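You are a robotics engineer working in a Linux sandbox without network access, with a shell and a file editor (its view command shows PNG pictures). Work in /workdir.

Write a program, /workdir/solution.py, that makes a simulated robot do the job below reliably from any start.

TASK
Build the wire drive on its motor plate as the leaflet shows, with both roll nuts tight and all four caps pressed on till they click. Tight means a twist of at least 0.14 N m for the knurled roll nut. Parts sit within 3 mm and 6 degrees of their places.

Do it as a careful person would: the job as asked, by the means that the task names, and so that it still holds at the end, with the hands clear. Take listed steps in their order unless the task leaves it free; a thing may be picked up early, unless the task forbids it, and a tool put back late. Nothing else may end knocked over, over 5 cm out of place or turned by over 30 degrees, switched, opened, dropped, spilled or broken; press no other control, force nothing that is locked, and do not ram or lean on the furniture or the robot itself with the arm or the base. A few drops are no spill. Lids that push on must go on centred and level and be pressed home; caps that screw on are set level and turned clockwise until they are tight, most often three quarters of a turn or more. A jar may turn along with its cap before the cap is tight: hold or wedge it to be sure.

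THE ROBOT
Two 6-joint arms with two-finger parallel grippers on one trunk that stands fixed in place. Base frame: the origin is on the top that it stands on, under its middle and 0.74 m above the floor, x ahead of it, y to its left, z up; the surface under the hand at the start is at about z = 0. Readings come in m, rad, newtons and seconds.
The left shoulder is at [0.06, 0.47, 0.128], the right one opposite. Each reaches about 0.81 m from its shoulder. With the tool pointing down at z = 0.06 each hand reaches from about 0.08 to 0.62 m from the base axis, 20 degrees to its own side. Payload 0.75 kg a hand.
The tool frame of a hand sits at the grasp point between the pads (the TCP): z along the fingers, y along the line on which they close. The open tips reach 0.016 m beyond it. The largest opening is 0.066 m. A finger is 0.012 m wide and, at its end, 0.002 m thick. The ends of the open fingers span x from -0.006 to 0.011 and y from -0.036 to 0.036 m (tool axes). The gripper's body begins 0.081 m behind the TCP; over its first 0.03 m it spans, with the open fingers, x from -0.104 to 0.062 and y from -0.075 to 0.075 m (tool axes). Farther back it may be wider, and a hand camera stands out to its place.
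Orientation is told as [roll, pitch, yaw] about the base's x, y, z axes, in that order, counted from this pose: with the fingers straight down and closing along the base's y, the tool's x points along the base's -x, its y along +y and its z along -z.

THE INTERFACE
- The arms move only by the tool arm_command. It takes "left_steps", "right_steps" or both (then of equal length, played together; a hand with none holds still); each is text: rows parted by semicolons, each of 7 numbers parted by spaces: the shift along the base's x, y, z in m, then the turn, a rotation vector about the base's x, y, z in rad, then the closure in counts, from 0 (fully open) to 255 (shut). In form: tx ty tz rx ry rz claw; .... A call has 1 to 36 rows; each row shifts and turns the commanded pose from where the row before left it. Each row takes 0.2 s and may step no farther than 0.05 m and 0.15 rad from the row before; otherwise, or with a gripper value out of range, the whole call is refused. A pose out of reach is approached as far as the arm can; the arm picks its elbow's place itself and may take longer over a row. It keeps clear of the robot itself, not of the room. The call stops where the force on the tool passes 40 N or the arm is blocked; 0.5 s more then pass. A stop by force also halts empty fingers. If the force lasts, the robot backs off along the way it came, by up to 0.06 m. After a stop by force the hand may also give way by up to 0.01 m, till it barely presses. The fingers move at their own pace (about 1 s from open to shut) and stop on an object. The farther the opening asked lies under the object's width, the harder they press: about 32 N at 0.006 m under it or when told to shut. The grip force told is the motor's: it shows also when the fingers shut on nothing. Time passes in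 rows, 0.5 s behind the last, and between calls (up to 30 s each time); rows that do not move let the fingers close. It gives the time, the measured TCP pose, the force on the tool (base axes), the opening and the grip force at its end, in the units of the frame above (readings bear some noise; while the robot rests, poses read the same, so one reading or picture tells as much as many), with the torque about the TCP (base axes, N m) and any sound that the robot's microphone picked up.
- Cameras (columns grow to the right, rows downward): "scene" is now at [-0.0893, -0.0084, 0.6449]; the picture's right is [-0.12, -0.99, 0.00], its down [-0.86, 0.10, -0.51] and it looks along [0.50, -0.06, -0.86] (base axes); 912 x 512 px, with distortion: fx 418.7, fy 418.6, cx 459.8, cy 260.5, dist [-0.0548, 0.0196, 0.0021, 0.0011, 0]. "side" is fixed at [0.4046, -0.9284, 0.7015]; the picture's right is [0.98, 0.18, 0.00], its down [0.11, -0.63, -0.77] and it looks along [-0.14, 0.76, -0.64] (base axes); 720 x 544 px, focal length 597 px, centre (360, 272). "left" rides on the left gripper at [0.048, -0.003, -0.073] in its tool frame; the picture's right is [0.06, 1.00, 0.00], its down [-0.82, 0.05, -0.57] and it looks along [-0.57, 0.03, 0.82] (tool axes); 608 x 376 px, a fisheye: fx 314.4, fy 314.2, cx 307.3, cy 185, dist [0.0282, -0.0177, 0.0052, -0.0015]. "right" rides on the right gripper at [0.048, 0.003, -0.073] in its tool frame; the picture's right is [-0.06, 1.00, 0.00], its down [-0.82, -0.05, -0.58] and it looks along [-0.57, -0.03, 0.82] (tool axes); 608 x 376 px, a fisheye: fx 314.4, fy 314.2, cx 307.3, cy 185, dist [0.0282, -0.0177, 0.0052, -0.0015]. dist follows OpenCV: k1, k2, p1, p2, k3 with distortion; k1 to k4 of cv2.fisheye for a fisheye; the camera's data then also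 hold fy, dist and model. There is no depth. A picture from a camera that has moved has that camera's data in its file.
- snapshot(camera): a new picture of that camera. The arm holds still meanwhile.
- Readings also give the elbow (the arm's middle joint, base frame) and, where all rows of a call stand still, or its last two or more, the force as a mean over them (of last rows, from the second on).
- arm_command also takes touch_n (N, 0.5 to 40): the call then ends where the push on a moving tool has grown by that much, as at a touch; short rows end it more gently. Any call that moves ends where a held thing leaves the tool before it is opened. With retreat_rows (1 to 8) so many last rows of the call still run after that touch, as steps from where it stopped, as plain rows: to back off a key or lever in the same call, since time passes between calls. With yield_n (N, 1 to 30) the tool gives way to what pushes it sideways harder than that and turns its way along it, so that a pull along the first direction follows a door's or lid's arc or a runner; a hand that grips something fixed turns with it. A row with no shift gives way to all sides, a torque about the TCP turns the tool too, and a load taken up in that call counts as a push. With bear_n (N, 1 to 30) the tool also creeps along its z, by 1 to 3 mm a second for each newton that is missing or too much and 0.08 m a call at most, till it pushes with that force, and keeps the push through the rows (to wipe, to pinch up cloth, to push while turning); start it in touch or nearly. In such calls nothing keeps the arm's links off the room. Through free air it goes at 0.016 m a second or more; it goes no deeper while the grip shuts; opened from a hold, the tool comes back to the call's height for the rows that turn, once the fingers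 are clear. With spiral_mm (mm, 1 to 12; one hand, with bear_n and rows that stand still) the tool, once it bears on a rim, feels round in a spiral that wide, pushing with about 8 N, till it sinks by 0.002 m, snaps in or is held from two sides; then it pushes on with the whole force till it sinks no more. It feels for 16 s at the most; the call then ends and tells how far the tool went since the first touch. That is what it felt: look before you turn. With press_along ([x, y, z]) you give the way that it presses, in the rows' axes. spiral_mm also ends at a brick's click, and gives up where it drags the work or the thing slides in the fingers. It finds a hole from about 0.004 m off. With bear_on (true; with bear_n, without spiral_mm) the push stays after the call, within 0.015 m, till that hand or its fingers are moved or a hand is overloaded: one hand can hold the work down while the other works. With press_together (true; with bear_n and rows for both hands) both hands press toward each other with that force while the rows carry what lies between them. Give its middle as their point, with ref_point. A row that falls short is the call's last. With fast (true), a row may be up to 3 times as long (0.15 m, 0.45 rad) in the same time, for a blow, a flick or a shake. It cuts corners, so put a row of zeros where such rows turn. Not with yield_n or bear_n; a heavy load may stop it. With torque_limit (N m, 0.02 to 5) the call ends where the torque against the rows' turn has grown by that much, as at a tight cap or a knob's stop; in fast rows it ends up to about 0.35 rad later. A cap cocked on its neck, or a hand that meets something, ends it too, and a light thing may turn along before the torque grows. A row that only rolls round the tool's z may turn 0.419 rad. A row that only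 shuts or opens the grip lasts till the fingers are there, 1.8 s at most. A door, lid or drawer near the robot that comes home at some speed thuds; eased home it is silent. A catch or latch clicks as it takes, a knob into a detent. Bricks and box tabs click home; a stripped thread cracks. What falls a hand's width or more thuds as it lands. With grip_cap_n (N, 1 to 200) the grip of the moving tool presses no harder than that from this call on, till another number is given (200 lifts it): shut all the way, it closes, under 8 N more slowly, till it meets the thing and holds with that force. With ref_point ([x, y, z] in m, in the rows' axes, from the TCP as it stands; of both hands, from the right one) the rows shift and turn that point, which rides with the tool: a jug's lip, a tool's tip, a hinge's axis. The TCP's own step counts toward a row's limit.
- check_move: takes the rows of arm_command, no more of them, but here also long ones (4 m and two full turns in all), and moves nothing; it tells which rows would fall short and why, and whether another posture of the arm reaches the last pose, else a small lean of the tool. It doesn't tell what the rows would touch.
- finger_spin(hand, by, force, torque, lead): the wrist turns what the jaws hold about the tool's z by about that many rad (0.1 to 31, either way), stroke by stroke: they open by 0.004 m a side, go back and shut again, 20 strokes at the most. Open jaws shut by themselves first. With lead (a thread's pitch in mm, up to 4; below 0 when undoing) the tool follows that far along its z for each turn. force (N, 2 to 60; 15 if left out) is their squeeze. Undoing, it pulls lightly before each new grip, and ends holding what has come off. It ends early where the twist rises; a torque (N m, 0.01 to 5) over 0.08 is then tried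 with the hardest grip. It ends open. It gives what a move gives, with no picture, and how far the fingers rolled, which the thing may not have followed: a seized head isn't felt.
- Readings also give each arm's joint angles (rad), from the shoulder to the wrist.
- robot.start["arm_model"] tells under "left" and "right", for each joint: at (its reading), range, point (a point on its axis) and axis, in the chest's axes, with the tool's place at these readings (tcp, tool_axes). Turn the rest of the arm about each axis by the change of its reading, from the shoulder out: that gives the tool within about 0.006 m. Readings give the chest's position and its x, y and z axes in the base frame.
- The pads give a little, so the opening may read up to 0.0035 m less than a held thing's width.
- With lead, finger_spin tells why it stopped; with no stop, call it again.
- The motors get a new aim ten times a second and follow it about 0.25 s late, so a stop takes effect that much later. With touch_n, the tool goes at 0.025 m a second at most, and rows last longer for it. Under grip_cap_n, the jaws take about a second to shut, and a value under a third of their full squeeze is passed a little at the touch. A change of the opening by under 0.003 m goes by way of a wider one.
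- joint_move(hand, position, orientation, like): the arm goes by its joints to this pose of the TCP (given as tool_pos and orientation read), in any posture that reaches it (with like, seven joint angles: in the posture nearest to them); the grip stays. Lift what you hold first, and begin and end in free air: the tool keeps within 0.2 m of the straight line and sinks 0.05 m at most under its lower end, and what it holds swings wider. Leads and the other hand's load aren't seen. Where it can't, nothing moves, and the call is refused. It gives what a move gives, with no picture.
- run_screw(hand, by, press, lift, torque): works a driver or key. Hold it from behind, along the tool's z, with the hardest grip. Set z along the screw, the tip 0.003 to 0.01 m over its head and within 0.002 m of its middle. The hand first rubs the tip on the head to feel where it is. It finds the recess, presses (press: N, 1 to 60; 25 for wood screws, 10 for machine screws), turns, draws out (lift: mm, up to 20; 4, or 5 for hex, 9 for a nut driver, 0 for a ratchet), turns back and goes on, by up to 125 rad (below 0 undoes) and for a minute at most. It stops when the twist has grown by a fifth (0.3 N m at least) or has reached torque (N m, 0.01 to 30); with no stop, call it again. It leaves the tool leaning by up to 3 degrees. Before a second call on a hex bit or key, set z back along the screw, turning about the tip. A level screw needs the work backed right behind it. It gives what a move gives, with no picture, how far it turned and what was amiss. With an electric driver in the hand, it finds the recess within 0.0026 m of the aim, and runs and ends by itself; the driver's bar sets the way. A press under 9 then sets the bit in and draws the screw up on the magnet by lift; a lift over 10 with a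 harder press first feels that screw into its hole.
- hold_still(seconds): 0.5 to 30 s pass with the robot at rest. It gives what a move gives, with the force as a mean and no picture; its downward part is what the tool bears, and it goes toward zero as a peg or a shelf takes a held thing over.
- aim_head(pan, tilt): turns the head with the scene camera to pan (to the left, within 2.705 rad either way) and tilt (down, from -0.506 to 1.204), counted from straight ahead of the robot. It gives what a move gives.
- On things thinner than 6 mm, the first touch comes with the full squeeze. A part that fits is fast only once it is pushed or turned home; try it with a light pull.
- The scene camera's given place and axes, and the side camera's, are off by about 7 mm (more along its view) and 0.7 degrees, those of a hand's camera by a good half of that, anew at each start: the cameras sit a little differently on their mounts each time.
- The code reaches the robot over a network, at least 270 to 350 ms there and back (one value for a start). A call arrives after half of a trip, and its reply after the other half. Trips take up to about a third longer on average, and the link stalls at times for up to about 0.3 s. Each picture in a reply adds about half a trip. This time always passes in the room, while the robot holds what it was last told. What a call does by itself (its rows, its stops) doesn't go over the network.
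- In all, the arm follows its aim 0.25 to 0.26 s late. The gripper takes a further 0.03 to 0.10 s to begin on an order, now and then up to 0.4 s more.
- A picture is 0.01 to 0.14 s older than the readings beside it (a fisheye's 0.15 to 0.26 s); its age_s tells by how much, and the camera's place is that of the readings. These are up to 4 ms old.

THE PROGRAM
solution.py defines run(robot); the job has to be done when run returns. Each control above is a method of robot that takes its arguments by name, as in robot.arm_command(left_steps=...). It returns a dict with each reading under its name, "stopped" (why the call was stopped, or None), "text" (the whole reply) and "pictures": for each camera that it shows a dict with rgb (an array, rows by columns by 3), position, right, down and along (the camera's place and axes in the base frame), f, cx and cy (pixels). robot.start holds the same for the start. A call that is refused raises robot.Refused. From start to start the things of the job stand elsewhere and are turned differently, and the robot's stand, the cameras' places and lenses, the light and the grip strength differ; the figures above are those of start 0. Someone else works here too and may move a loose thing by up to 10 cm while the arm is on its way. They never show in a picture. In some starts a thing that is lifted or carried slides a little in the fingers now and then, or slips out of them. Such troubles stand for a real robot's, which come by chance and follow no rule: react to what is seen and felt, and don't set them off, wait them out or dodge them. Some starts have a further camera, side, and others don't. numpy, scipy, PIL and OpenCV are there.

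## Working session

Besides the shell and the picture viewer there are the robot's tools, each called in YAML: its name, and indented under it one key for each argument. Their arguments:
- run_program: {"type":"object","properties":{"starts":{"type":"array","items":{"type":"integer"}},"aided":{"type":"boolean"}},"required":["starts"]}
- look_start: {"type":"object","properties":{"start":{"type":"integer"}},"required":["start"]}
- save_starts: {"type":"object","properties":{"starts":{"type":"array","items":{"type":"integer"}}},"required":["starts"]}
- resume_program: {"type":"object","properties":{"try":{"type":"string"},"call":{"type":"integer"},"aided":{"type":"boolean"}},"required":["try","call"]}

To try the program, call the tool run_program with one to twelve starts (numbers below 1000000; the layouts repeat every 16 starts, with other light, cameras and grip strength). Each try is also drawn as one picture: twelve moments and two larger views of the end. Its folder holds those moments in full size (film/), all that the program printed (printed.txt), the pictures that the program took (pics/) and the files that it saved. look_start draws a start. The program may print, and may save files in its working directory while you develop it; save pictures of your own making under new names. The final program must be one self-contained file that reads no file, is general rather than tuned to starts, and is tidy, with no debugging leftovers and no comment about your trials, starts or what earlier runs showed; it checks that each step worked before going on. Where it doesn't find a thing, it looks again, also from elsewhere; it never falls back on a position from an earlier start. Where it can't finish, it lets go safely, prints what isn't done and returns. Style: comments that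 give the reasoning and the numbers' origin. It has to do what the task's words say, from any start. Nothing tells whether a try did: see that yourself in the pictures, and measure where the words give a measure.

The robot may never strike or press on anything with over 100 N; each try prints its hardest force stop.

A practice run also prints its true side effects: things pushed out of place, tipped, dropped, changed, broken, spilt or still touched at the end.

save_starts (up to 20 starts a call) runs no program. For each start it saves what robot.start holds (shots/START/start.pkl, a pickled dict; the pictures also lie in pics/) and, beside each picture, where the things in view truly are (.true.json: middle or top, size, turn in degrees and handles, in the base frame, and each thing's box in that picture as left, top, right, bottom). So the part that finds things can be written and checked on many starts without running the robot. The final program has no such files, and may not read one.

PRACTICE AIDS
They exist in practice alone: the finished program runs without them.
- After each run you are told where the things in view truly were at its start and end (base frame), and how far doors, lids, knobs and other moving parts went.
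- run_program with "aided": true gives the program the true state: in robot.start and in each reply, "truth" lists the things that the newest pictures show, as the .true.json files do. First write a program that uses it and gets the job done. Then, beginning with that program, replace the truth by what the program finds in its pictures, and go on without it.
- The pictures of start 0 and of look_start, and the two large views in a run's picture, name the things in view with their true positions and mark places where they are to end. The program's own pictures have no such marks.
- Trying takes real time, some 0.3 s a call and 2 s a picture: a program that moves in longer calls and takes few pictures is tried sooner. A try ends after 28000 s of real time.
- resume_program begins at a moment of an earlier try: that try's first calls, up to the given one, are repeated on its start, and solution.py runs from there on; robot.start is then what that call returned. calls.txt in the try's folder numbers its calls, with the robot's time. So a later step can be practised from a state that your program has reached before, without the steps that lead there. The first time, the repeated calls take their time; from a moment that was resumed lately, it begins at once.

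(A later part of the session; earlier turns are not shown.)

```bash
cd /workdir && wc -l src/*.py
```

```text
   213 src/a_geometry.py
   133 src/b_shapes.py
   193 src/c_edges.py
   199 src/d_models.py
    97 src/e_calibration.py
   248 src/f_arm.py
   101 src/g_bench.py
   273 src/h_planning.py
   366 src/i_finding.py
   226 src/j_scout.py
   176 src/k_handling.py
   282 src/l_job.py
  2507 total
```

```bash
cd /workdir && cat src/j_scout.py
```

```text
from i_finding import *


# ----------------------------------------------------------------------------------------------
# Getting about and getting to know the bench
# ----------------------------------------------------------------------------------------------

def level(frame, height):
    return pose((*frame[:2, 3], height), rot_z(yaw_of(frame)))


class Scout:
    """Moves the arms through free air and keeps track of where everything is."""

    def __init__(self, robot):
        self.robot = robot
        self.arms = [Arm(robot, side) for side in ("left", "right")]
        self.calibration = Calibration(self.arms)
        self.bench = Bench(self.arms)
        self.lookouts = self.load = self.placed = None
        self.random = np.random.default_rng(0)                 # so that a second look is from elsewhere
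        self.glimpses = []                     # places of blobs that could not be made out

    @staticmethod
    def rest_pose(arm):
        return pose(arm.kinematics.shoulder * (1, 1, 0) + (0.24, 0, 0.24), FINGERS_DOWN)

    def park(self, arm):
        if abs(arm.angles[0]) > 0.3:
            arm.follow(route(arm, self.bench.room(), self.rest_pose(arm)))

    def travel(self, arm, goal):
        """Goes to a pose in free air, once the other arm is out of the way."""
        self.park(self.arms[arm is self.arms[0]])
        arm.follow(route(arm, self.bench.room(), goal, self.load))

    def head_picture(self, pan, tilt):
        self.robot.aim_head(pan=pan, tilt=tilt)
        return Picture(self.robot.snapshot(camera="scene")["pictures"]["scene"])

    def find_fixtures(self):
        for arm in self.arms:
            # Nothing is known yet, so each hand is first drawn in at its height and only then swung aside.
            rest = arm.angles_for(self.rest_pose(arm))
            drawn_in = np.r_[arm.angles[0], rest[1:5], arm.angles[5]]
            arm.follow(between(arm.angles, drawn_in) + between(drawn_in, rest))
        for pan, tilt in ((0, 0.95), (0.4, 0.95), (-0.4, 0.95), (0, 1.2)):
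            picture = self.head_picture(pan, tilt)
            fit = find_plate(picture)
            log("plate", round(fit.score, 2), np.round((picture.told @ fit.frame)[:3, 3], 3))  # dev
            if fit.score > 0.55:
                self.bench.plate = Thing(None, level(picture.told @ fit.frame, PLATE_HEIGHT))
                self.bench.leaflet = find_leaflet(picture, fit.frame)
                return
        raise Setback("the motor plate is not in sight")

    def sight_fingers(self, view):
        fit = find_fingers(view)
        show("fingers", view, fit)  # dev
        if fit.score > 0.78:
            self.calibration.add(view.arm, view.angles, None, fit, 0.06)

    def sight_plate(self, view, others=()):
        plate = self.bench.plate
        known = sum(arm is view.arm and thing is plate for arm, _, thing, _, _ in self.calibration.sightings)
        others = view.fingers() + list(others)
        if known >= 3:
            expected, prior = view.expect(plate.frame, 0.002, 0.002, 0.002, 0.01, 0.01, 0.01)
            fit = fit_edges(view.picture, self.bench.assembly(), expected, prior, others, search=10)
        else:
            # The wrist may be rolled by several degrees, which no shift of the outline makes up for.
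            expected, prior = view.expect(plate.frame, 0.012, 0.012, 0.004, 0.01, 0.01, 0.02)
            fit = Fit(expected)
            for turn in (0, -0.06, 0.06, -0.12, 0.12, -0.18, 0.18):
                if fit.score < 0.6:
                    rough = fit_edges(view.picture, self.bench.assembly(), expected @ pose(rotation=rot_z(turn)), prior,
                                      others, search=80, widths=(6, 4))
                    fine = fit_edges(view.picture, self.bench.assembly(), rough.frame, prior, others, search=8,
                                     widths=(5, 3, 1.2))
                    fit = max(fit, fine, key=lambda option: option.score)
        show("plate", view, fit, expected)  # dev
        if fit.score > 0.52 and fit.count > 100:
            self.calibration.add(view.arm, view.angles, plate, fit, 0.1)
            return fit.frame
        return None

    def viewpoint(self, arm, target, yaw, lean, distance):
        """A pose from which the hand looks at a point; it leans out further where the arm falls short."""
        outward = target - arm.kinematics.shoulder
        heading = rot_z(math.atan2(outward[1], outward[0]))
        room = self.bench.room()
        for more in np.r_[0, 10, -10, 20, -20, 30, 40, 50, 60] * DEG:
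            turn = heading @ rot_y(lean[0] - more) @ rot_x(lean[1]) @ rot_z(yaw) @ FINGERS_DOWN
            sight_line = apply(arm.mount, unit([0, -0.25, 1]) * distance)      # just past the fingertips
            tool = pose(target - turn @ sight_line, turn)
            if tool[2, 3] > 0.07 and at_ease(arm, room, tool):
                return tool
        return None

    def calibrate(self, arm):
        """Looks at the own fingers and then at the plate from several sides."""
        sightings = 0
        for number, (yaw, pitch, roll) in enumerate(np.array(
                [(0, 0, 0), (-60, 0, 15), (-130, 0, 0), (-20, -25, -15), (60, 5, -15), (130, -10, 10), (20, 20, 0)]) * DEG):
            tool = self.viewpoint(arm, apply(self.bench.plate.frame, (0.015, 0, 0)), yaw, (pitch, roll), 0.215)
            if tool is None:
                continue
            arm.opening = (66, 66, 45, 66, 55, 35, 66)[number] * MM
            self.travel(arm, tool)
            view = View(arm)
            self.sight_fingers(view)
            sightings += self.sight_plate(view) is not None
        log("calibrated", arm.side, sightings, np.round(arm.errors * 1000), np.round(np.sqrt(np.diag(arm.doubt)) * 1000, 1), np.round(self.bench.plate.frame[:3, 3], 4))  # dev
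        if sightings < 3:
            raise Setback("the %s hand's camera doesn't make out the plate" % arm.side)

    def sight_part(self, view, part, doubt):
        """Fits a part at rest that is thought to lie within about `doubt` of its place."""
        expected, prior = view.expect(part.frame, doubt, doubt, 0.002, 0.01, 0.01, 0.1 if part.period else 0.001)
        reach = int(np.clip(2.5 * doubt * view.picture.focal[0] / np.linalg.norm(expected[:3, 3]), 6, 70))
        others = view.fingers() + view.seen(self.bench.bodies(but=part))

        def best_fit(start, turns, search):
            return max((fit_edges(view.picture, part.kind.alone, start @ pose(rotation=rot(turn * part.frame[2, :3])),
                                  prior, others, search, widths=(4, 2.5, 1.2)) for turn in turns), key=lambda fit: fit.score)

        unsure = doubt > 5 * MM and part.period
        fit = best_fit(expected, np.array([0, -1, 1] if unsure else [0]) * min(0.12, part.period / 3), reach)
        if unsure and part.period == PINION.period:     # only its small square hole tells four of its teeth apart
            fit = best_fit(fit.frame, np.arange(4) * PINION.period / 4, 6)
        show(part.kind.name, view, fit, expected)  # dev
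        if fit.score < 0.4:
            return False
        part.move_to(view.camera @ fit.frame)
        self.calibration.add(view.arm, view.angles, part, fit, part.kind.size)
        return True

    def note(self, view):
        """Brings the list of loose parts up to date with what a view shows."""
        scan, loose = Scan(view, self.bench), self.bench.loose
        covered = {part: scan.under(part) for part in loose}
        for part, (share, blob) in covered.items():
            near = np.linalg.norm(part.middle - scan.camera[:3, 3]) < 0.35
            # A dark part may merge with its shadow and leave no blob, but its edges still show.
            if near and share > 0.8 and not blob and scan.weigh(blob, part)[1].score < 0.4:
                log("gone", part.kind.name, np.round(part.frame[:2, 3], 3))  # dev
                self.bench.miss(part)
        for blob in scan.blobs:
            part, fit = scan.identify(blob, self.bench.wanted())
            known = [old for old in loose
                     if covered.get(old, (0, 0))[1] == blob or np.linalg.norm(old.middle - part.middle) < 0.016]
            if len(known) > 1 or (known and covered.get(known[0], (0, 0))[0] < 0.6):
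                continue
            score = part.score
            if known:
                old = known[0]
                old_score, old_fit = scan.weigh(blob, old)
                if part.is_toppled(old):
                    same = 1.1 * evidence(old.kind, old_fit) > evidence(part.kind, fit)
                else:                          # what a better view has shown counts for a part's being what it was
                    same = old_score + 0.05 + 0.3 * max(old.score - old_score, 0) > score
                if same:
                    part, fit, score = old, old_fit, old_score
                    part.score = max(part.score, score)
                elif old_fit.score > 0.5 and np.linalg.norm(old.middle - part.middle) > 0.03:
                    known = []                 # two parts that overlap in this view
            if score < (0.36 if blob in scan.cut else 0.3):
                if not known:
                    self.glimpses.append(scan.places[blob])
                continue
            if part not in loose:
                log("found", part.kind.name, np.round(part.frame[:2, 3], 3), "%.2f" % score, "cut" * (blob in scan.cut), "TILT %.0f" % (part.tilt / DEG) * int(part.tilt > 0.1), ["%s %.2f" % (old.kind.name, old.score) for old in known])  # dev
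                loose[:] = [other for other in loose if other not in known] + [part]
            if score > 0.45 and np.linalg.norm(fit.frame[:3, 3]) < 0.36:
                self.calibration.add(view.arm, view.angles, part, fit, part.kind.size)

    def look_from(self, arm, tool):
        arm.opening = arm.OPEN
        try:
            self.travel(arm, tool)
        except Setback as setback:
            print("Setback:", setback)
        self.note(View(arm))

    def look_at(self, place, distance):
        """Looks at a place on the table from a side where little is in the way."""
        options = [(arm, self.viewpoint(arm, place, yaw, (0, 0), distance)) for arm in self.arms for yaw in range(-2, 3)]
        options = [(arm, tool) for arm, tool in options if tool is not None]
        if options:
            values = [min(open_around(arm, tool, self.bench, [place])[0][0], 0.03) - 0.03 * tool[2, 2]
                      - 0.03 * np.linalg.norm((tool - arm.tool)[:3, 3]) + self.random.uniform(0, 0.005)
                      for arm, tool in options]
            self.look_from(*options[np.argmax(values)])
            log("glimpse", np.round(place, 3), len(self.bench.loose))  # dev

    def search(self, last_places):
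        """Goes through the steps of a search: where parts were last, the whole table, and then unclear blobs."""
        poses, shown = self.lookouts.poses, self.lookouts.shown
        unseen, arm = np.ones(shown.shape[1]), None
        self.glimpses = []
        for place in last_places:
            yield self.look_at(place, 0.25)
            for glimpse in [glimpse for glimpse in self.glimpses if np.linalg.norm(glimpse - place) < 0.1]:
                yield self.look_at(glimpse, 0.18)
            unseen += 100 * np.exp(-np.sum(np.square((self.lookouts.patches - place) / 0.09), axis=1))
        while (shown @ unseen).max() > 3:
            efforts = [1 + 3 * (other is not arm) + 0.2 * np.abs(other.kinematics.solve(tool) - other.angles).max()
                       for other, tool in poses]
            best = np.argmax(shown @ unseen / efforts * self.random.uniform(1, 1.2, len(poses)))
            arm, tool = poses[best]
            unseen[shown[best]] = 0
            yield self.look_from(arm, tool)
            log("survey", arm.side, len(self.bench.loose))  # dev
        visited = []
        for place in self.glimpses[::-1]:
            if all(np.linalg.norm(other - place) > 0.03 for other in visited + [part.middle for part in self.bench.loose]):
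                visited.append(place)
                yield self.look_at(place, 0.18)

    def survey(self, kinds):
        """Searches till all parts of these kinds are known. False if they are not by the end."""
        def done():
            return all(len(self.bench.lying(kind)) >= self.bench.to_fit(kind) for kind in kinds)

        last_places = [place for kind, place in self.bench.strays.items() if kind in kinds]
        return done() or any(done() for _ in self.search(last_places))
```

```bash
cd /workdir && cat src/i_finding.py
```

```text
from h_planning import *


# ----------------------------------------------------------------------------------------------
# Finding the plate, the leaflet and the parts
# ----------------------------------------------------------------------------------------------

def find_plate(picture):
    """Fits the plate to a picture from the head, beginning where its black sockets and its rim match best."""
    cell, half = 3 * MM, 50
    xs, ys = np.arange(-0.05, 0.7, cell), np.arange(-0.5, 0.5, cell)
    pixels = picture.project(apply(inverse(picture.told), grid(xs, ys, [PLATE_HEIGHT + 5 * MM])))
    above = cv2.remap(picture.rgb[..., 2].astype(np.float32), pixels.reshape(len(xs), len(ys), 2).astype(np.float32),
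                      None, cv2.INTER_LINEAR, borderMode=cv2.BORDER_REPLICATE)
    above = cv2.GaussianBlur(np.log(above + 15), (0, 0), 1.0)
    span = np.arange(-half, half + 1) * cell
    points, size = grid(span, span, [0.5 * MM]), (len(span), len(span))
    black = Shape(solid for solid in PLATE.solids if solid.material == MATERIAL["black"]).distance(points) < 2 * MM
    beyond_rim = Shape(PLATE.solids[:1]).distance(points - 3 * MM * UP)
    pattern, mask = np.where(black, -2.0, 0.5 * (beyond_rim > 0)), beyond_rim < 12 * MM
    guesses = []
    for yaw in range(-180, 180, 4):
        turn = cv2.getRotationMatrix2D((half, half), yaw, 1)
        template, weight = (cv2.warpAffine(layer.reshape(size).astype(np.float32), turn, size) for layer in (pattern, mask))
        scores = np.nan_to_num(cv2.matchTemplate(above, template, cv2.TM_CCOEFF_NORMED, mask=weight), posinf=0)
        i, j = np.unravel_index(np.where(scores < 1, scores, 0).argmax(), scores.shape)
        guesses.append((scores[i, j], pose((xs[i + half], ys[j + half], PLATE_HEIGHT), rot_z(yaw * DEG))))
    return max((fit_edges(picture, [(PLATE, np.eye(4))], inverse(picture.told) @ guess,
                          sure(0.02, 0.02, 0.007, 0.012, 0.012, 0.1), search=6)
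                for _, guess in sorted(guesses, key=lambda guess: -guess[0])[:5]), key=lambda fit: fit.score)


def find_leaflet(picture, plate):
    """The leaflet's pose in the plate's frame: it stands some 0.2 m behind it, more or less to one side."""
    def best_fit(starts, search):
        return max((fit_edges(picture, [(LEAFLET, np.eye(4))], start, sure(0.03, 0.03, 0.001, 0.003, 0.003, 0.04),
                              search=search, widths=(4, 2.5, 1.2)) for start in starts), key=lambda fit: fit.score).frame

    rough = best_fit([plate @ pose((0.19, y, -PLATE_HEIGHT)) for y in np.arange(-0.2, 0.21, 0.04)], 16)
    # A printed frame runs 10 mm inside the card's edge and may have caught the fit.
    return inverse(plate) @ best_fit([rough @ pose((x * MM, 0, 0)) for x in (-14, -7, 0, 7)], 0)


class View:
    """A hand camera's picture with the arm's readings at that time."""

    def __init__(self, arm):
        self.arm, self.angles, self.width = arm, arm.angles, arm.width
        self.picture = Picture(arm.robot.snapshot(camera=arm.side)["pictures"][arm.side])

    @property
    def camera(self):
        return self.arm.tool_at(self.angles) @ self.arm.mount

    def fingers(self, shapes=(FINGER, FINGER_ROOT)):
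        return [(shape, inverse(self.arm.mount) @ at) for at in finger_poses(self.width) for shape in shapes]

    def seen(self, bodies):
        to_camera = inverse(self.camera)
        return [(shape, to_camera @ at) for shape, at in bodies]

    def expect(self, frame, *sigmas):
        """A pose in the camera's axes, and the information about it: its doubt (base axes) joins the calibration's."""
        slopes, expected = Calibration.slopes(self.arm, self.angles, frame)
        spread = np.kron(np.eye(2), frame[:3, :3].T) * sigmas
        return expected, np.linalg.inv(2 * slopes @ self.arm.doubt @ slopes.T + spread @ spread.T)


def find_fingers(view):
    """The tool's pose in its camera. From a wrong distance, the edges of the fingers' windows attract the fit."""
    fingers, told = [(FINGER, at) for at in finger_poses(view.width)], inverse(view.arm.told_mount)
    prior, fits = sure(0.004, 0.004, 0.004, 0.006, 0.006, 0.006), []
    for depth in np.arange(-12, 13, 3) * MM:
        fit = Fit(shifted(told, depth * UP))
        for search, widths in ((40, (8, 5, 3)), (0, (3, 1.2))):
            fit = fit_edges(view.picture, fingers, fit.frame, prior, [(FINGER_ROOT, fit.frame @ at) for _, at in fingers],
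                            search=search, creases=0, centre=told, widths=widths)
        fits.append(fit)
    return max(fits, key=lambda fit: fit.score)


def bare_table(arm, tool, width, bench, step):
    """For every `step`-th pixel of a hand's camera: 1 where it should show the table, 2 for an arm's sole, else 0."""
    camera = tool @ arm.mount
    rows, columns = (np.arange(step / 2 - 0.5, size, step) for size in (arm.lens.height, arm.lens.width))
    rays = arm.lens.rays(grid(rows, columns)[:, ::-1])
    screens = bench.screens() + [(shape, tool @ at) for at in finger_poses(width) for shape in (FINGER, FINGER_ROOT)]
    hidden_beyond = cast([(shape, inverse(camera) @ at) for shape, at in screens], rays)[0]
    distance = camera[2, 3] / np.maximum(-rays @ camera[2, :3], 1e-6)
    points = apply(camera, rays * distance[:, None])
    bare = (distance < np.minimum(hidden_beyond, 3 * camera[2, 3])) & bench.on_table(points, 0.01)
    return (bare * (1 + (bench.from_feet(points) < SOLE.radius + 4 * MM))).reshape(len(rows), len(columns)).astype(np.uint8)


def open_around(arm, tool, bench, points):
    """How much open table the hand's camera would show around each point, and how far off the point is."""
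    step = 8
    margins = cv2.distanceTransform(np.pad(bare_table(arm, tool, arm.OPEN, bench, step), 1), cv2.DIST_L2, 3) * step
    points = apply(inverse(tool @ arm.mount), points)
    distance = np.linalg.norm(points, axis=1)
    pixels = (arm.lens.project(points) / step + 0.5).astype(np.float32)
    margin = cv2.remap(margins, pixels[None], None, cv2.INTER_LINEAR)[0] - step / 2
    return margin * distance / arm.lens.focal[0], distance


class Lookouts:
    """Poses from which the hands overlook the table, with the patches of it that each one shows well."""

    def __init__(self, arms, bench):
        patches = grid(np.arange(-0.08, 0.68, 0.015), np.arange(-0.66, 0.661, 0.015), [5 * MM])
        within_reach = (bench.from_feet(patches) > 0.105) & (bench.from_feet(patches) < 0.66)
        self.patches, self.poses, shown = patches[within_reach & bench.on_table(patches, 0.02)], [], []
        room = bench.room()
        for arm in arms:
            for waist, radius, yaw in grid(np.arange(-40, 111, 15) * DEG, [0.22, 0.3, 0.38, 0.46, 0.54],
                                           np.array([0, -60, 60, -120, 120]) * DEG):
                heading = rot_z(-waist * np.sign(arm.kinematics.shoulder[1]))
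                for height in (0.14, 0.19):
                    tool = pose(arm.kinematics.shoulder * (1, 1, 0) + heading @ (radius, 0, height),
                                heading @ rot_z(yaw) @ FINGERS_DOWN)
                    if at_ease(arm, room, tool) and at_ease(arm, room, shifted(tool, -0.02 * UP)):
                        self.poses.append((arm, tool))
                        shown.append(self.shown_from(arm, tool, bench))
                        break
        self.shown = np.array(shown)

    def shown_from(self, arm, tool, bench):
        """A patch counts as shown when it is near, seen steeply, and has 18 mm of open table around it."""
        margin, distance = open_around(arm, tool, bench, self.patches)
        return (margin > 18 * MM) & (distance < min(0.34, 1.5 * (tool @ arm.mount)[2, 3]))


def merit(kind, fit):
    """A part's score, raised for the gears: many edges of their teeth are too fine to be seen."""
    return fit.score * (1.3 if kind in (PINION, GEAR) else 1.0)


def evidence(kind, fit):
    """Tells how a part lies. Edges are summed, since a plain top would fit an underside as well as its own edges do."""
    return (merit(kind, fit) - 0.4) * fit.count


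def ball(radius):
    return cv2.getStructuringElement(cv2.MORPH_ELLIPSE, (2 * radius + 1, 2 * radius + 1))


def ramp(values, low, high):
    return np.clip((values - low) / (high - low), 0, 1)


class Scan:
    """The blobs that a view shows on the bare table, and what they are."""

    # Hue and its spread in degrees, and the saturation that is left under the palest light.
    PAINTS = {"red": (3, 15, 0.3), "orange": (22, 16, 0.4), "yellow": (48, 17, 0.4), "brass": (50, 24, 0.25),
              "green": (135, 35, 0.3)}

    def __init__(self, view, bench):
        self.view, self.camera, picture = view, view.camera, view.picture
        self.others = view.fingers() + view.seen(bench.screens() + bench.soles)
        coarse = bare_table(view.arm, view.arm.tool_at(view.angles), view.width, bench, 4)
        ground = cv2.resize(coarse, (picture.width, picture.height), interpolation=cv2.INTER_NEAREST)
        self.bare, sole = cv2.erode(np.minimum(ground, 1), ball(6)), cv2.dilate(ground // 2, ball(6))

        # Any part has edges of over 12 levels per pixel; scuffs and soft shadows stay under half of that.
        sharp = (np.sqrt(sum(np.square(slope).sum(axis=2) for slope in gradients(picture))) > 12).view(np.uint8)
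        image = cv2.GaussianBlur(picture.rgb.astype(np.float32) / 255, (0, 0), 0.7)
        open_table = (self.bare > sole + cv2.dilate(sharp, ball(12))).astype(np.float32) + 1e-4
        table = cv2.blur(image * open_table[..., None], (121, 121)) / cv2.blur(open_table, (121, 121))[..., None]
        relative = np.log((image + 0.04) / (table + 0.04))
        brightness, bluer = np.exp(relative.mean(axis=2)), relative[..., 2] - relative[..., 0]
        # A part may stand hard by a sole and overlap it in the picture, so only what is dark there is left out.
        self.murky = self.bare & cv2.dilate(sole & (brightness < 0.65), ball(1))
        self.bare -= self.murky
        # Bare steel may be as bright as the table, but it is less blue. So are deep shadows, which must not count.
        tinted = np.abs(bluer) > 0.15 + 0.3 * np.maximum(1 - brightness, 0)
        marks = cv2.morphologyEx((sharp | tinted) * self.bare, cv2.MORPH_CLOSE, ball(3))
        filled = cv2.drawContours(marks, cv2.findContours(marks, cv2.RETR_EXTERNAL, cv2.CHAIN_APPROX_SIMPLE)[0], -1, 1, -1)
        count, self.labels, self.boxes, middles = cv2.connectedComponentsWithStats(
            cv2.dilate(cv2.erode(filled, ball(3)), ball(2)))
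        rays = picture.rays(np.nan_to_num(middles)) @ self.camera[:3, :3].T
        distances = (8 * MM - self.camera[2, 3]) / rays[:, 2]
        self.places = self.camera[:3, 3] + rays * distances[:, None]
        self.sizes = np.sqrt(self.boxes[:, 4]) * distances / picture.focal[0]
        self.blobs = [blob for blob in range(1, count) if 11 * MM < self.sizes[blob] < 0.1 and distances[blob] < 0.45]
        self.cut = set(np.unique(self.labels[cv2.erode(self.bare, ball(3), borderValue=0) == 0]))

        # How well each pixel goes with each material, from 0 to 1.
        hue, saturation, _ = cv2.split(cv2.cvtColor(image, cv2.COLOR_RGB2HSV))
        self.looks = {name: ramp(saturation, least / 2, least) * ramp(np.abs(wrap(hue - middle, 360)) / spread, 1.3, 0.7)
                      for name, (middle, spread, least) in self.PAINTS.items()}
        self.looks["blue"] = ramp(bluer, 0.1, 0.25)
        painted = np.max([self.looks[name] for name in self.PAINTS], axis=0) * ramp(saturation, 0.3, 0.6)
        plain = 1 - np.maximum(painted, self.looks["blue"])
        self.looks["black"] = self.looks["knurl"] = plain * ramp(brightness, 0.9, 0.6)
        self.looks.update(white=plain * ramp(brightness, 0.3, 0.6), steel=plain, base=plain, hole=plain)

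    def sketch(self, kind, frame):
        """A small picture of a part's materials (255 for none) and the pixel of its first corner."""
        seen = inverse(self.camera) @ frame
        corners = self.view.picture.project(apply(seen, kind.shape.corners))
        origin = np.floor(corners.min(axis=0)).astype(int)
        sketch = np.full(np.ceil(corners.max(axis=0) - origin).astype(int)[::-1] + 1, 255, np.uint8)
        solids = kind.shape.solids
        outlines = np.split(np.rint(corners - origin).astype(np.int32), np.cumsum([len(solid.corners) for solid in solids]))
        for i in np.argsort(-np.linalg.norm(apply(seen, [solid.centre for solid in solids]), axis=1)):
            cv2.fillConvexPoly(sketch, cv2.convexHull(outlines[i]), solids[i].material)
        return sketch, origin

    def under(self, part):
        """The share of a part that is in plain view, and the blob that covers it there (0 for none)."""
        if np.linalg.norm(part.frame[:3, 3] - self.camera[:3, 3]) > 0.6:
            return 0.0, 0
        sketch, origin = self.sketch(part.kind, part.frame)
        bare, labels = (cv2.warpAffine(layer.astype(np.uint8), np.c_[np.eye(2), -origin], sketch.shape[::-1])[sketch < 255]
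                        for layer in (self.bare, self.labels))
        counts = np.bincount(labels[bare > 0], minlength=1).astype(float)
        counts[0] /= 5
        return bare.mean(), counts.argmax()

    def likeness(self, blob, kind, frame, reach):
        """How well a part covers a blob with its own colours (1 at best), and its pose after the best shift."""
        sketch, origin = self.sketch(kind, frame)
        move = np.c_[np.eye(2), reach - origin]
        size = tuple(np.add(sketch.shape[::-1], 2 * reach).tolist())
        inside, against = (cv2.warpAffine(layer.astype(np.float32), move, size)
                           for layer in (self.labels == blob, self.bare - self.murky / 2))
        scores = sum(cv2.matchTemplate(inside * (1 + cv2.warpAffine(self.looks[MATERIALS[material]], move, size)) - against,
                                       (sketch == material).astype(np.float32), cv2.TM_CCORR)
                     for material in np.unique(sketch) if material < 255)
        shift = np.array(np.unravel_index(scores.argmax(), scores.shape)[::-1]) - reach
        middle, picture = apply(frame, kind.shape.centre), self.view.picture
        ray = self.camera[:3, :3] @ picture.rays(picture.project(apply(inverse(self.camera), middle)) + shift)
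        place = self.camera[:3, 3] + ray * (middle[2] - self.camera[2, 3]) / ray[2]
        return float(scores.max() / max(self.boxes[blob, 4], np.sum(sketch < 255))), shifted(frame, place - middle)

    def weigh(self, blob, part):
        """How well a part explains a blob by both its edges and its colours, and the fit of those edges."""
        kind = part.kind
        expected, prior = self.view.expect(part.frame, 0.004, 0.004, 0.002, 0.01, 0.01, 0.15 if part.period else 0.001)
        fit = fit_edges(self.view.picture, kind.alone, expected, prior, self.others, search=6, widths=(3, 2, 1.2))
        return merit(kind, fit) * self.likeness(blob, kind, self.camera @ fit.frame, 0)[0], fit

    def identify(self, blob, models):
        """The part that explains a blob best, and its fit. `models` are parts as they might lie, at the origin."""
        guesses = []
        for model in models:
            for yaw in np.arange(0, model.period or 0.01, min(model.period / 3, 15 * DEG) or 1):
                frame = pose(self.places[blob] * (1, 1, 0), rot_z(yaw)) @ model.frame
                score, frame = self.likeness(blob, model.kind, frame, 4 + self.boxes[blob, 2:4].max() // 3)
                guesses.append((Thing(model.kind, frame, score), model))
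        fits, tried = {}, []
        for guess, model in sorted(guesses, key=lambda pair: -pair[0].score):
            if tried.count(model) < 3 and len(tried) < 7 + 2 * sum(other.tilt > 0.1 for other in models):
                tried.append(model)
                guess.score, fits[guess] = self.weigh(blob, guess)
        best = max(fits, key=lambda guess: guess.score)
        rivals = [guess for guess in fits if guess.is_toppled(best) and guess.score > 0.7 * best.score]
        best = max([best] + rivals, key=lambda guess: evidence(guess.kind, fits[guess]))
        best.move_to(self.camera @ fits[best].frame)
        return best, fits[best]


class Sketches:
    """A part's outline in many turns, at one distance: for each, 48 points with the directions of their edges."""

    DISTANCE, DIRECTIONS = 0.18, 8

    def __init__(self, kind, lens):
        self.kind, self.offsets, self.directions, self.lengths = kind, [], [], []
        self.turns = Rotation.random(2500 if kind.period > 3 else 400, 0).as_matrix()  # within about 10 degrees of any
        for turn in self.turns:
            outline = Outline(lens, kind.alone, pose(self.DISTANCE * UP, turn) @ pose(-kind.shape.centre))
            lengths = np.cumsum(outline.weight)
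            chosen = np.searchsorted(lengths, np.linspace(0, lengths[-1], 48))
            angles = np.arctan2(outline.normal[chosen, 1], outline.normal[chosen, 0])
            self.offsets.append(outline.pixels[chosen] - lens.centre)
            self.directions.append(np.rint(angles / math.pi * self.DIRECTIONS).astype(int) % self.DIRECTIONS)
            self.lengths.append(lengths[-1])


class PlateScan:
    """A view in which to look for a part that has fallen on the plate, where it may lie at any height and tilt."""

    CELL = 3                                   # pixels between the places that are tried

    def __init__(self, view, plate, bench):
        picture = view.picture
        self.picture, self.plate, self.fingers = picture, plate, view.fingers()
        self.others = self.fingers + [(shape, plate @ at) for shape, at in bench.assembly()]
        rows, columns = (np.arange(0, size, self.CELL) for size in (picture.height, picture.width))
        self.size, self.rays = (len(rows), len(columns)), picture.rays(grid(rows, columns)[:, ::-1])
        body = cast(self.others + [(LEAFLET, plate @ bench.leaflet)], self.rays)[1]
        busy = np.isin(body, [*range(len(self.fingers)), len(self.others)]).reshape(self.size).astype(np.uint8)
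        busy = cv2.dilate(cv2.resize(busy, (picture.width, picture.height)), ball(5))
        known = Outline(picture, bench.assembly(), plate, self.fingers)
        self.strange = []                      # for each direction, the edges that nothing known accounts for
        for angle in np.arange(Sketches.DIRECTIONS) * math.pi / Sketches.DIRECTIONS:
            normal = np.float32([math.cos(angle), math.sin(angle)])
            edges = saturate(edge_strength(*gradients(picture), normal, 0, 1.0)[1]) * (1 - busy)
            for pixel, (nx, ny) in zip(known.pixels, known.normal):
                if abs(normal @ (nx, ny)) > 0.7:
                    cv2.line(edges, *np.rint(pixel + np.outer((-3, 3), (-ny, nx))).astype(int).tolist(), 0, 3)
            self.strange.append(edges)

    def matches(self, sketches):
        """The score and the pose on the plate of each sketch's best match, at three distances."""
        kind, (rows, columns), pad = sketches.kind, self.size, 50
        spread = ball(round(2 + kind.size / (8 * MM)))
        maps = np.pad([cv2.GaussianBlur(cv2.dilate(edges, spread), (0, 0), 1.5)[::self.CELL, ::self.CELL]
                       for edges in self.strange], [(0, 0), (pad, pad), (pad, pad)])
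        for scale in (0.86, 1.0, 1.16):
            places = apply(inverse(self.plate), self.rays * sketches.DISTANCE / scale)
            over_plate = np.all(np.abs(places - (0.015, 0, 0.025)) < (0.08, 0.115, 0.03), axis=1)
            corners = np.rint(np.multiply(sketches.offsets, scale / self.CELL)).astype(int) + pad
            for turn, points, directions, length in zip(sketches.turns, corners, sketches.directions, sketches.lengths):
                scores = sum(maps[k, y:y + rows, x:x + columns] for k, (x, y) in zip(directions, points)).ravel()
                best = np.argmax(scores * over_plate)
                seen = self.plate[:3, :3].T @ rot(np.cross(UP, self.rays[best])) @ turn
                yield (scores[best] / len(points) - 0.25) * length ** 0.25, pose(places[best], seen) @ pose(-kind.shape.centre)

    def guesses(self, sketches):
        """The 24 best matches, but no more than three at one place."""
        middles = []
        for _, frame in sorted(self.matches(sketches), key=lambda match: -match[0]):
            middle = apply(frame, sketches.kind.shape.centre)
            if len(middles) < 24 and sum(np.linalg.norm(middle - other) < 8 * MM for other in middles) < 3:
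                middles.append(middle)
                yield frame

    def fit(self, kind, frame, prior, others, **options):
        fit = fit_edges(self.picture, kind.alone, self.plate @ frame, prior, others, **options)
        fit.frame = inverse(self.plate) @ fit.frame
        return fit


def cross_check(kind, frame, first, scans, assembly):
    """Fits a guess from one scan to all of them. Gives the part, on the plate, with the score that they agree on."""
    prior = sure(0.012, 0.012, 0.012, 0.3, 0.3, 0.3, about=pose(kind.shape.centre))
    fit = first.fit(kind, frame, prior, first.fingers, widths=(6, 4, 2.5, 1.2))
    if merit(kind, fit) < 0.5:
        return Thing(kind, frame, 0.0)
    frame, information = fit.frame, prior + fit.tempered(kind.size) / 10
    for scan in scans:
        fit = scan.fit(kind, frame, information, scan.fingers, search=8)
        if merit(kind, fit) > 0.45:
            frame, information = fit.frame, information + fit.tempered(kind.size) / 10
    fits = [scan.fit(kind, frame, sure(*[0.3 * MM] * 3, *[0.01] * 3), scan.others, widths=(1.5,)) for scan in scans]
    # The 100 count against poses that show few edges. A real part touches what it lies on, to within 1 mm.
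    score = sum(merit(kind, fit) * fit.count for fit in fits) / (sum(fit.count for fit in fits) + 100)
    gap = min(shape.distance(apply(inverse(at) @ frame, kind.shape.cloud)).min() for shape, at in assembly)
    return Thing(kind, frame, score - 0.3 * ramp(abs(gap), 1 * MM, 4 * MM))


def find_on_plate(kind, scans, assembly):
    """The best of all guesses, after those that look much like it have been tried too."""
    sketches = Sketches(kind, scans[0].picture)
    checked = [(cross_check(kind, frame, scan, scans, assembly), scan) for scan in scans for frame in scan.guesses(sketches)]
    best, scan = max(checked, key=lambda pair: pair[0].score)
    print('   first %.2f' % best.score, 'next %.2f' % max(p.score for p, _ in checked if np.linalg.norm(p.middle - best.middle) > 0.02), end='')  # dev
    middle = pose(kind.shape.centre)
    for turns in ([rot_x(angle) for angle in (0.3, -0.3, math.pi)], [rot_y(angle) for angle in (0.3, -0.3, math.pi)],
                  [rot_z(kind.period * share) for share in (0.25, 0.5, 0.75)]):
        best = max([best] + [cross_check(kind, best.frame @ middle @ pose(rotation=turn) @ inverse(middle), scan, scans, assembly)
                             for turn in turns], key=lambda part: part.score)
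    return best
```

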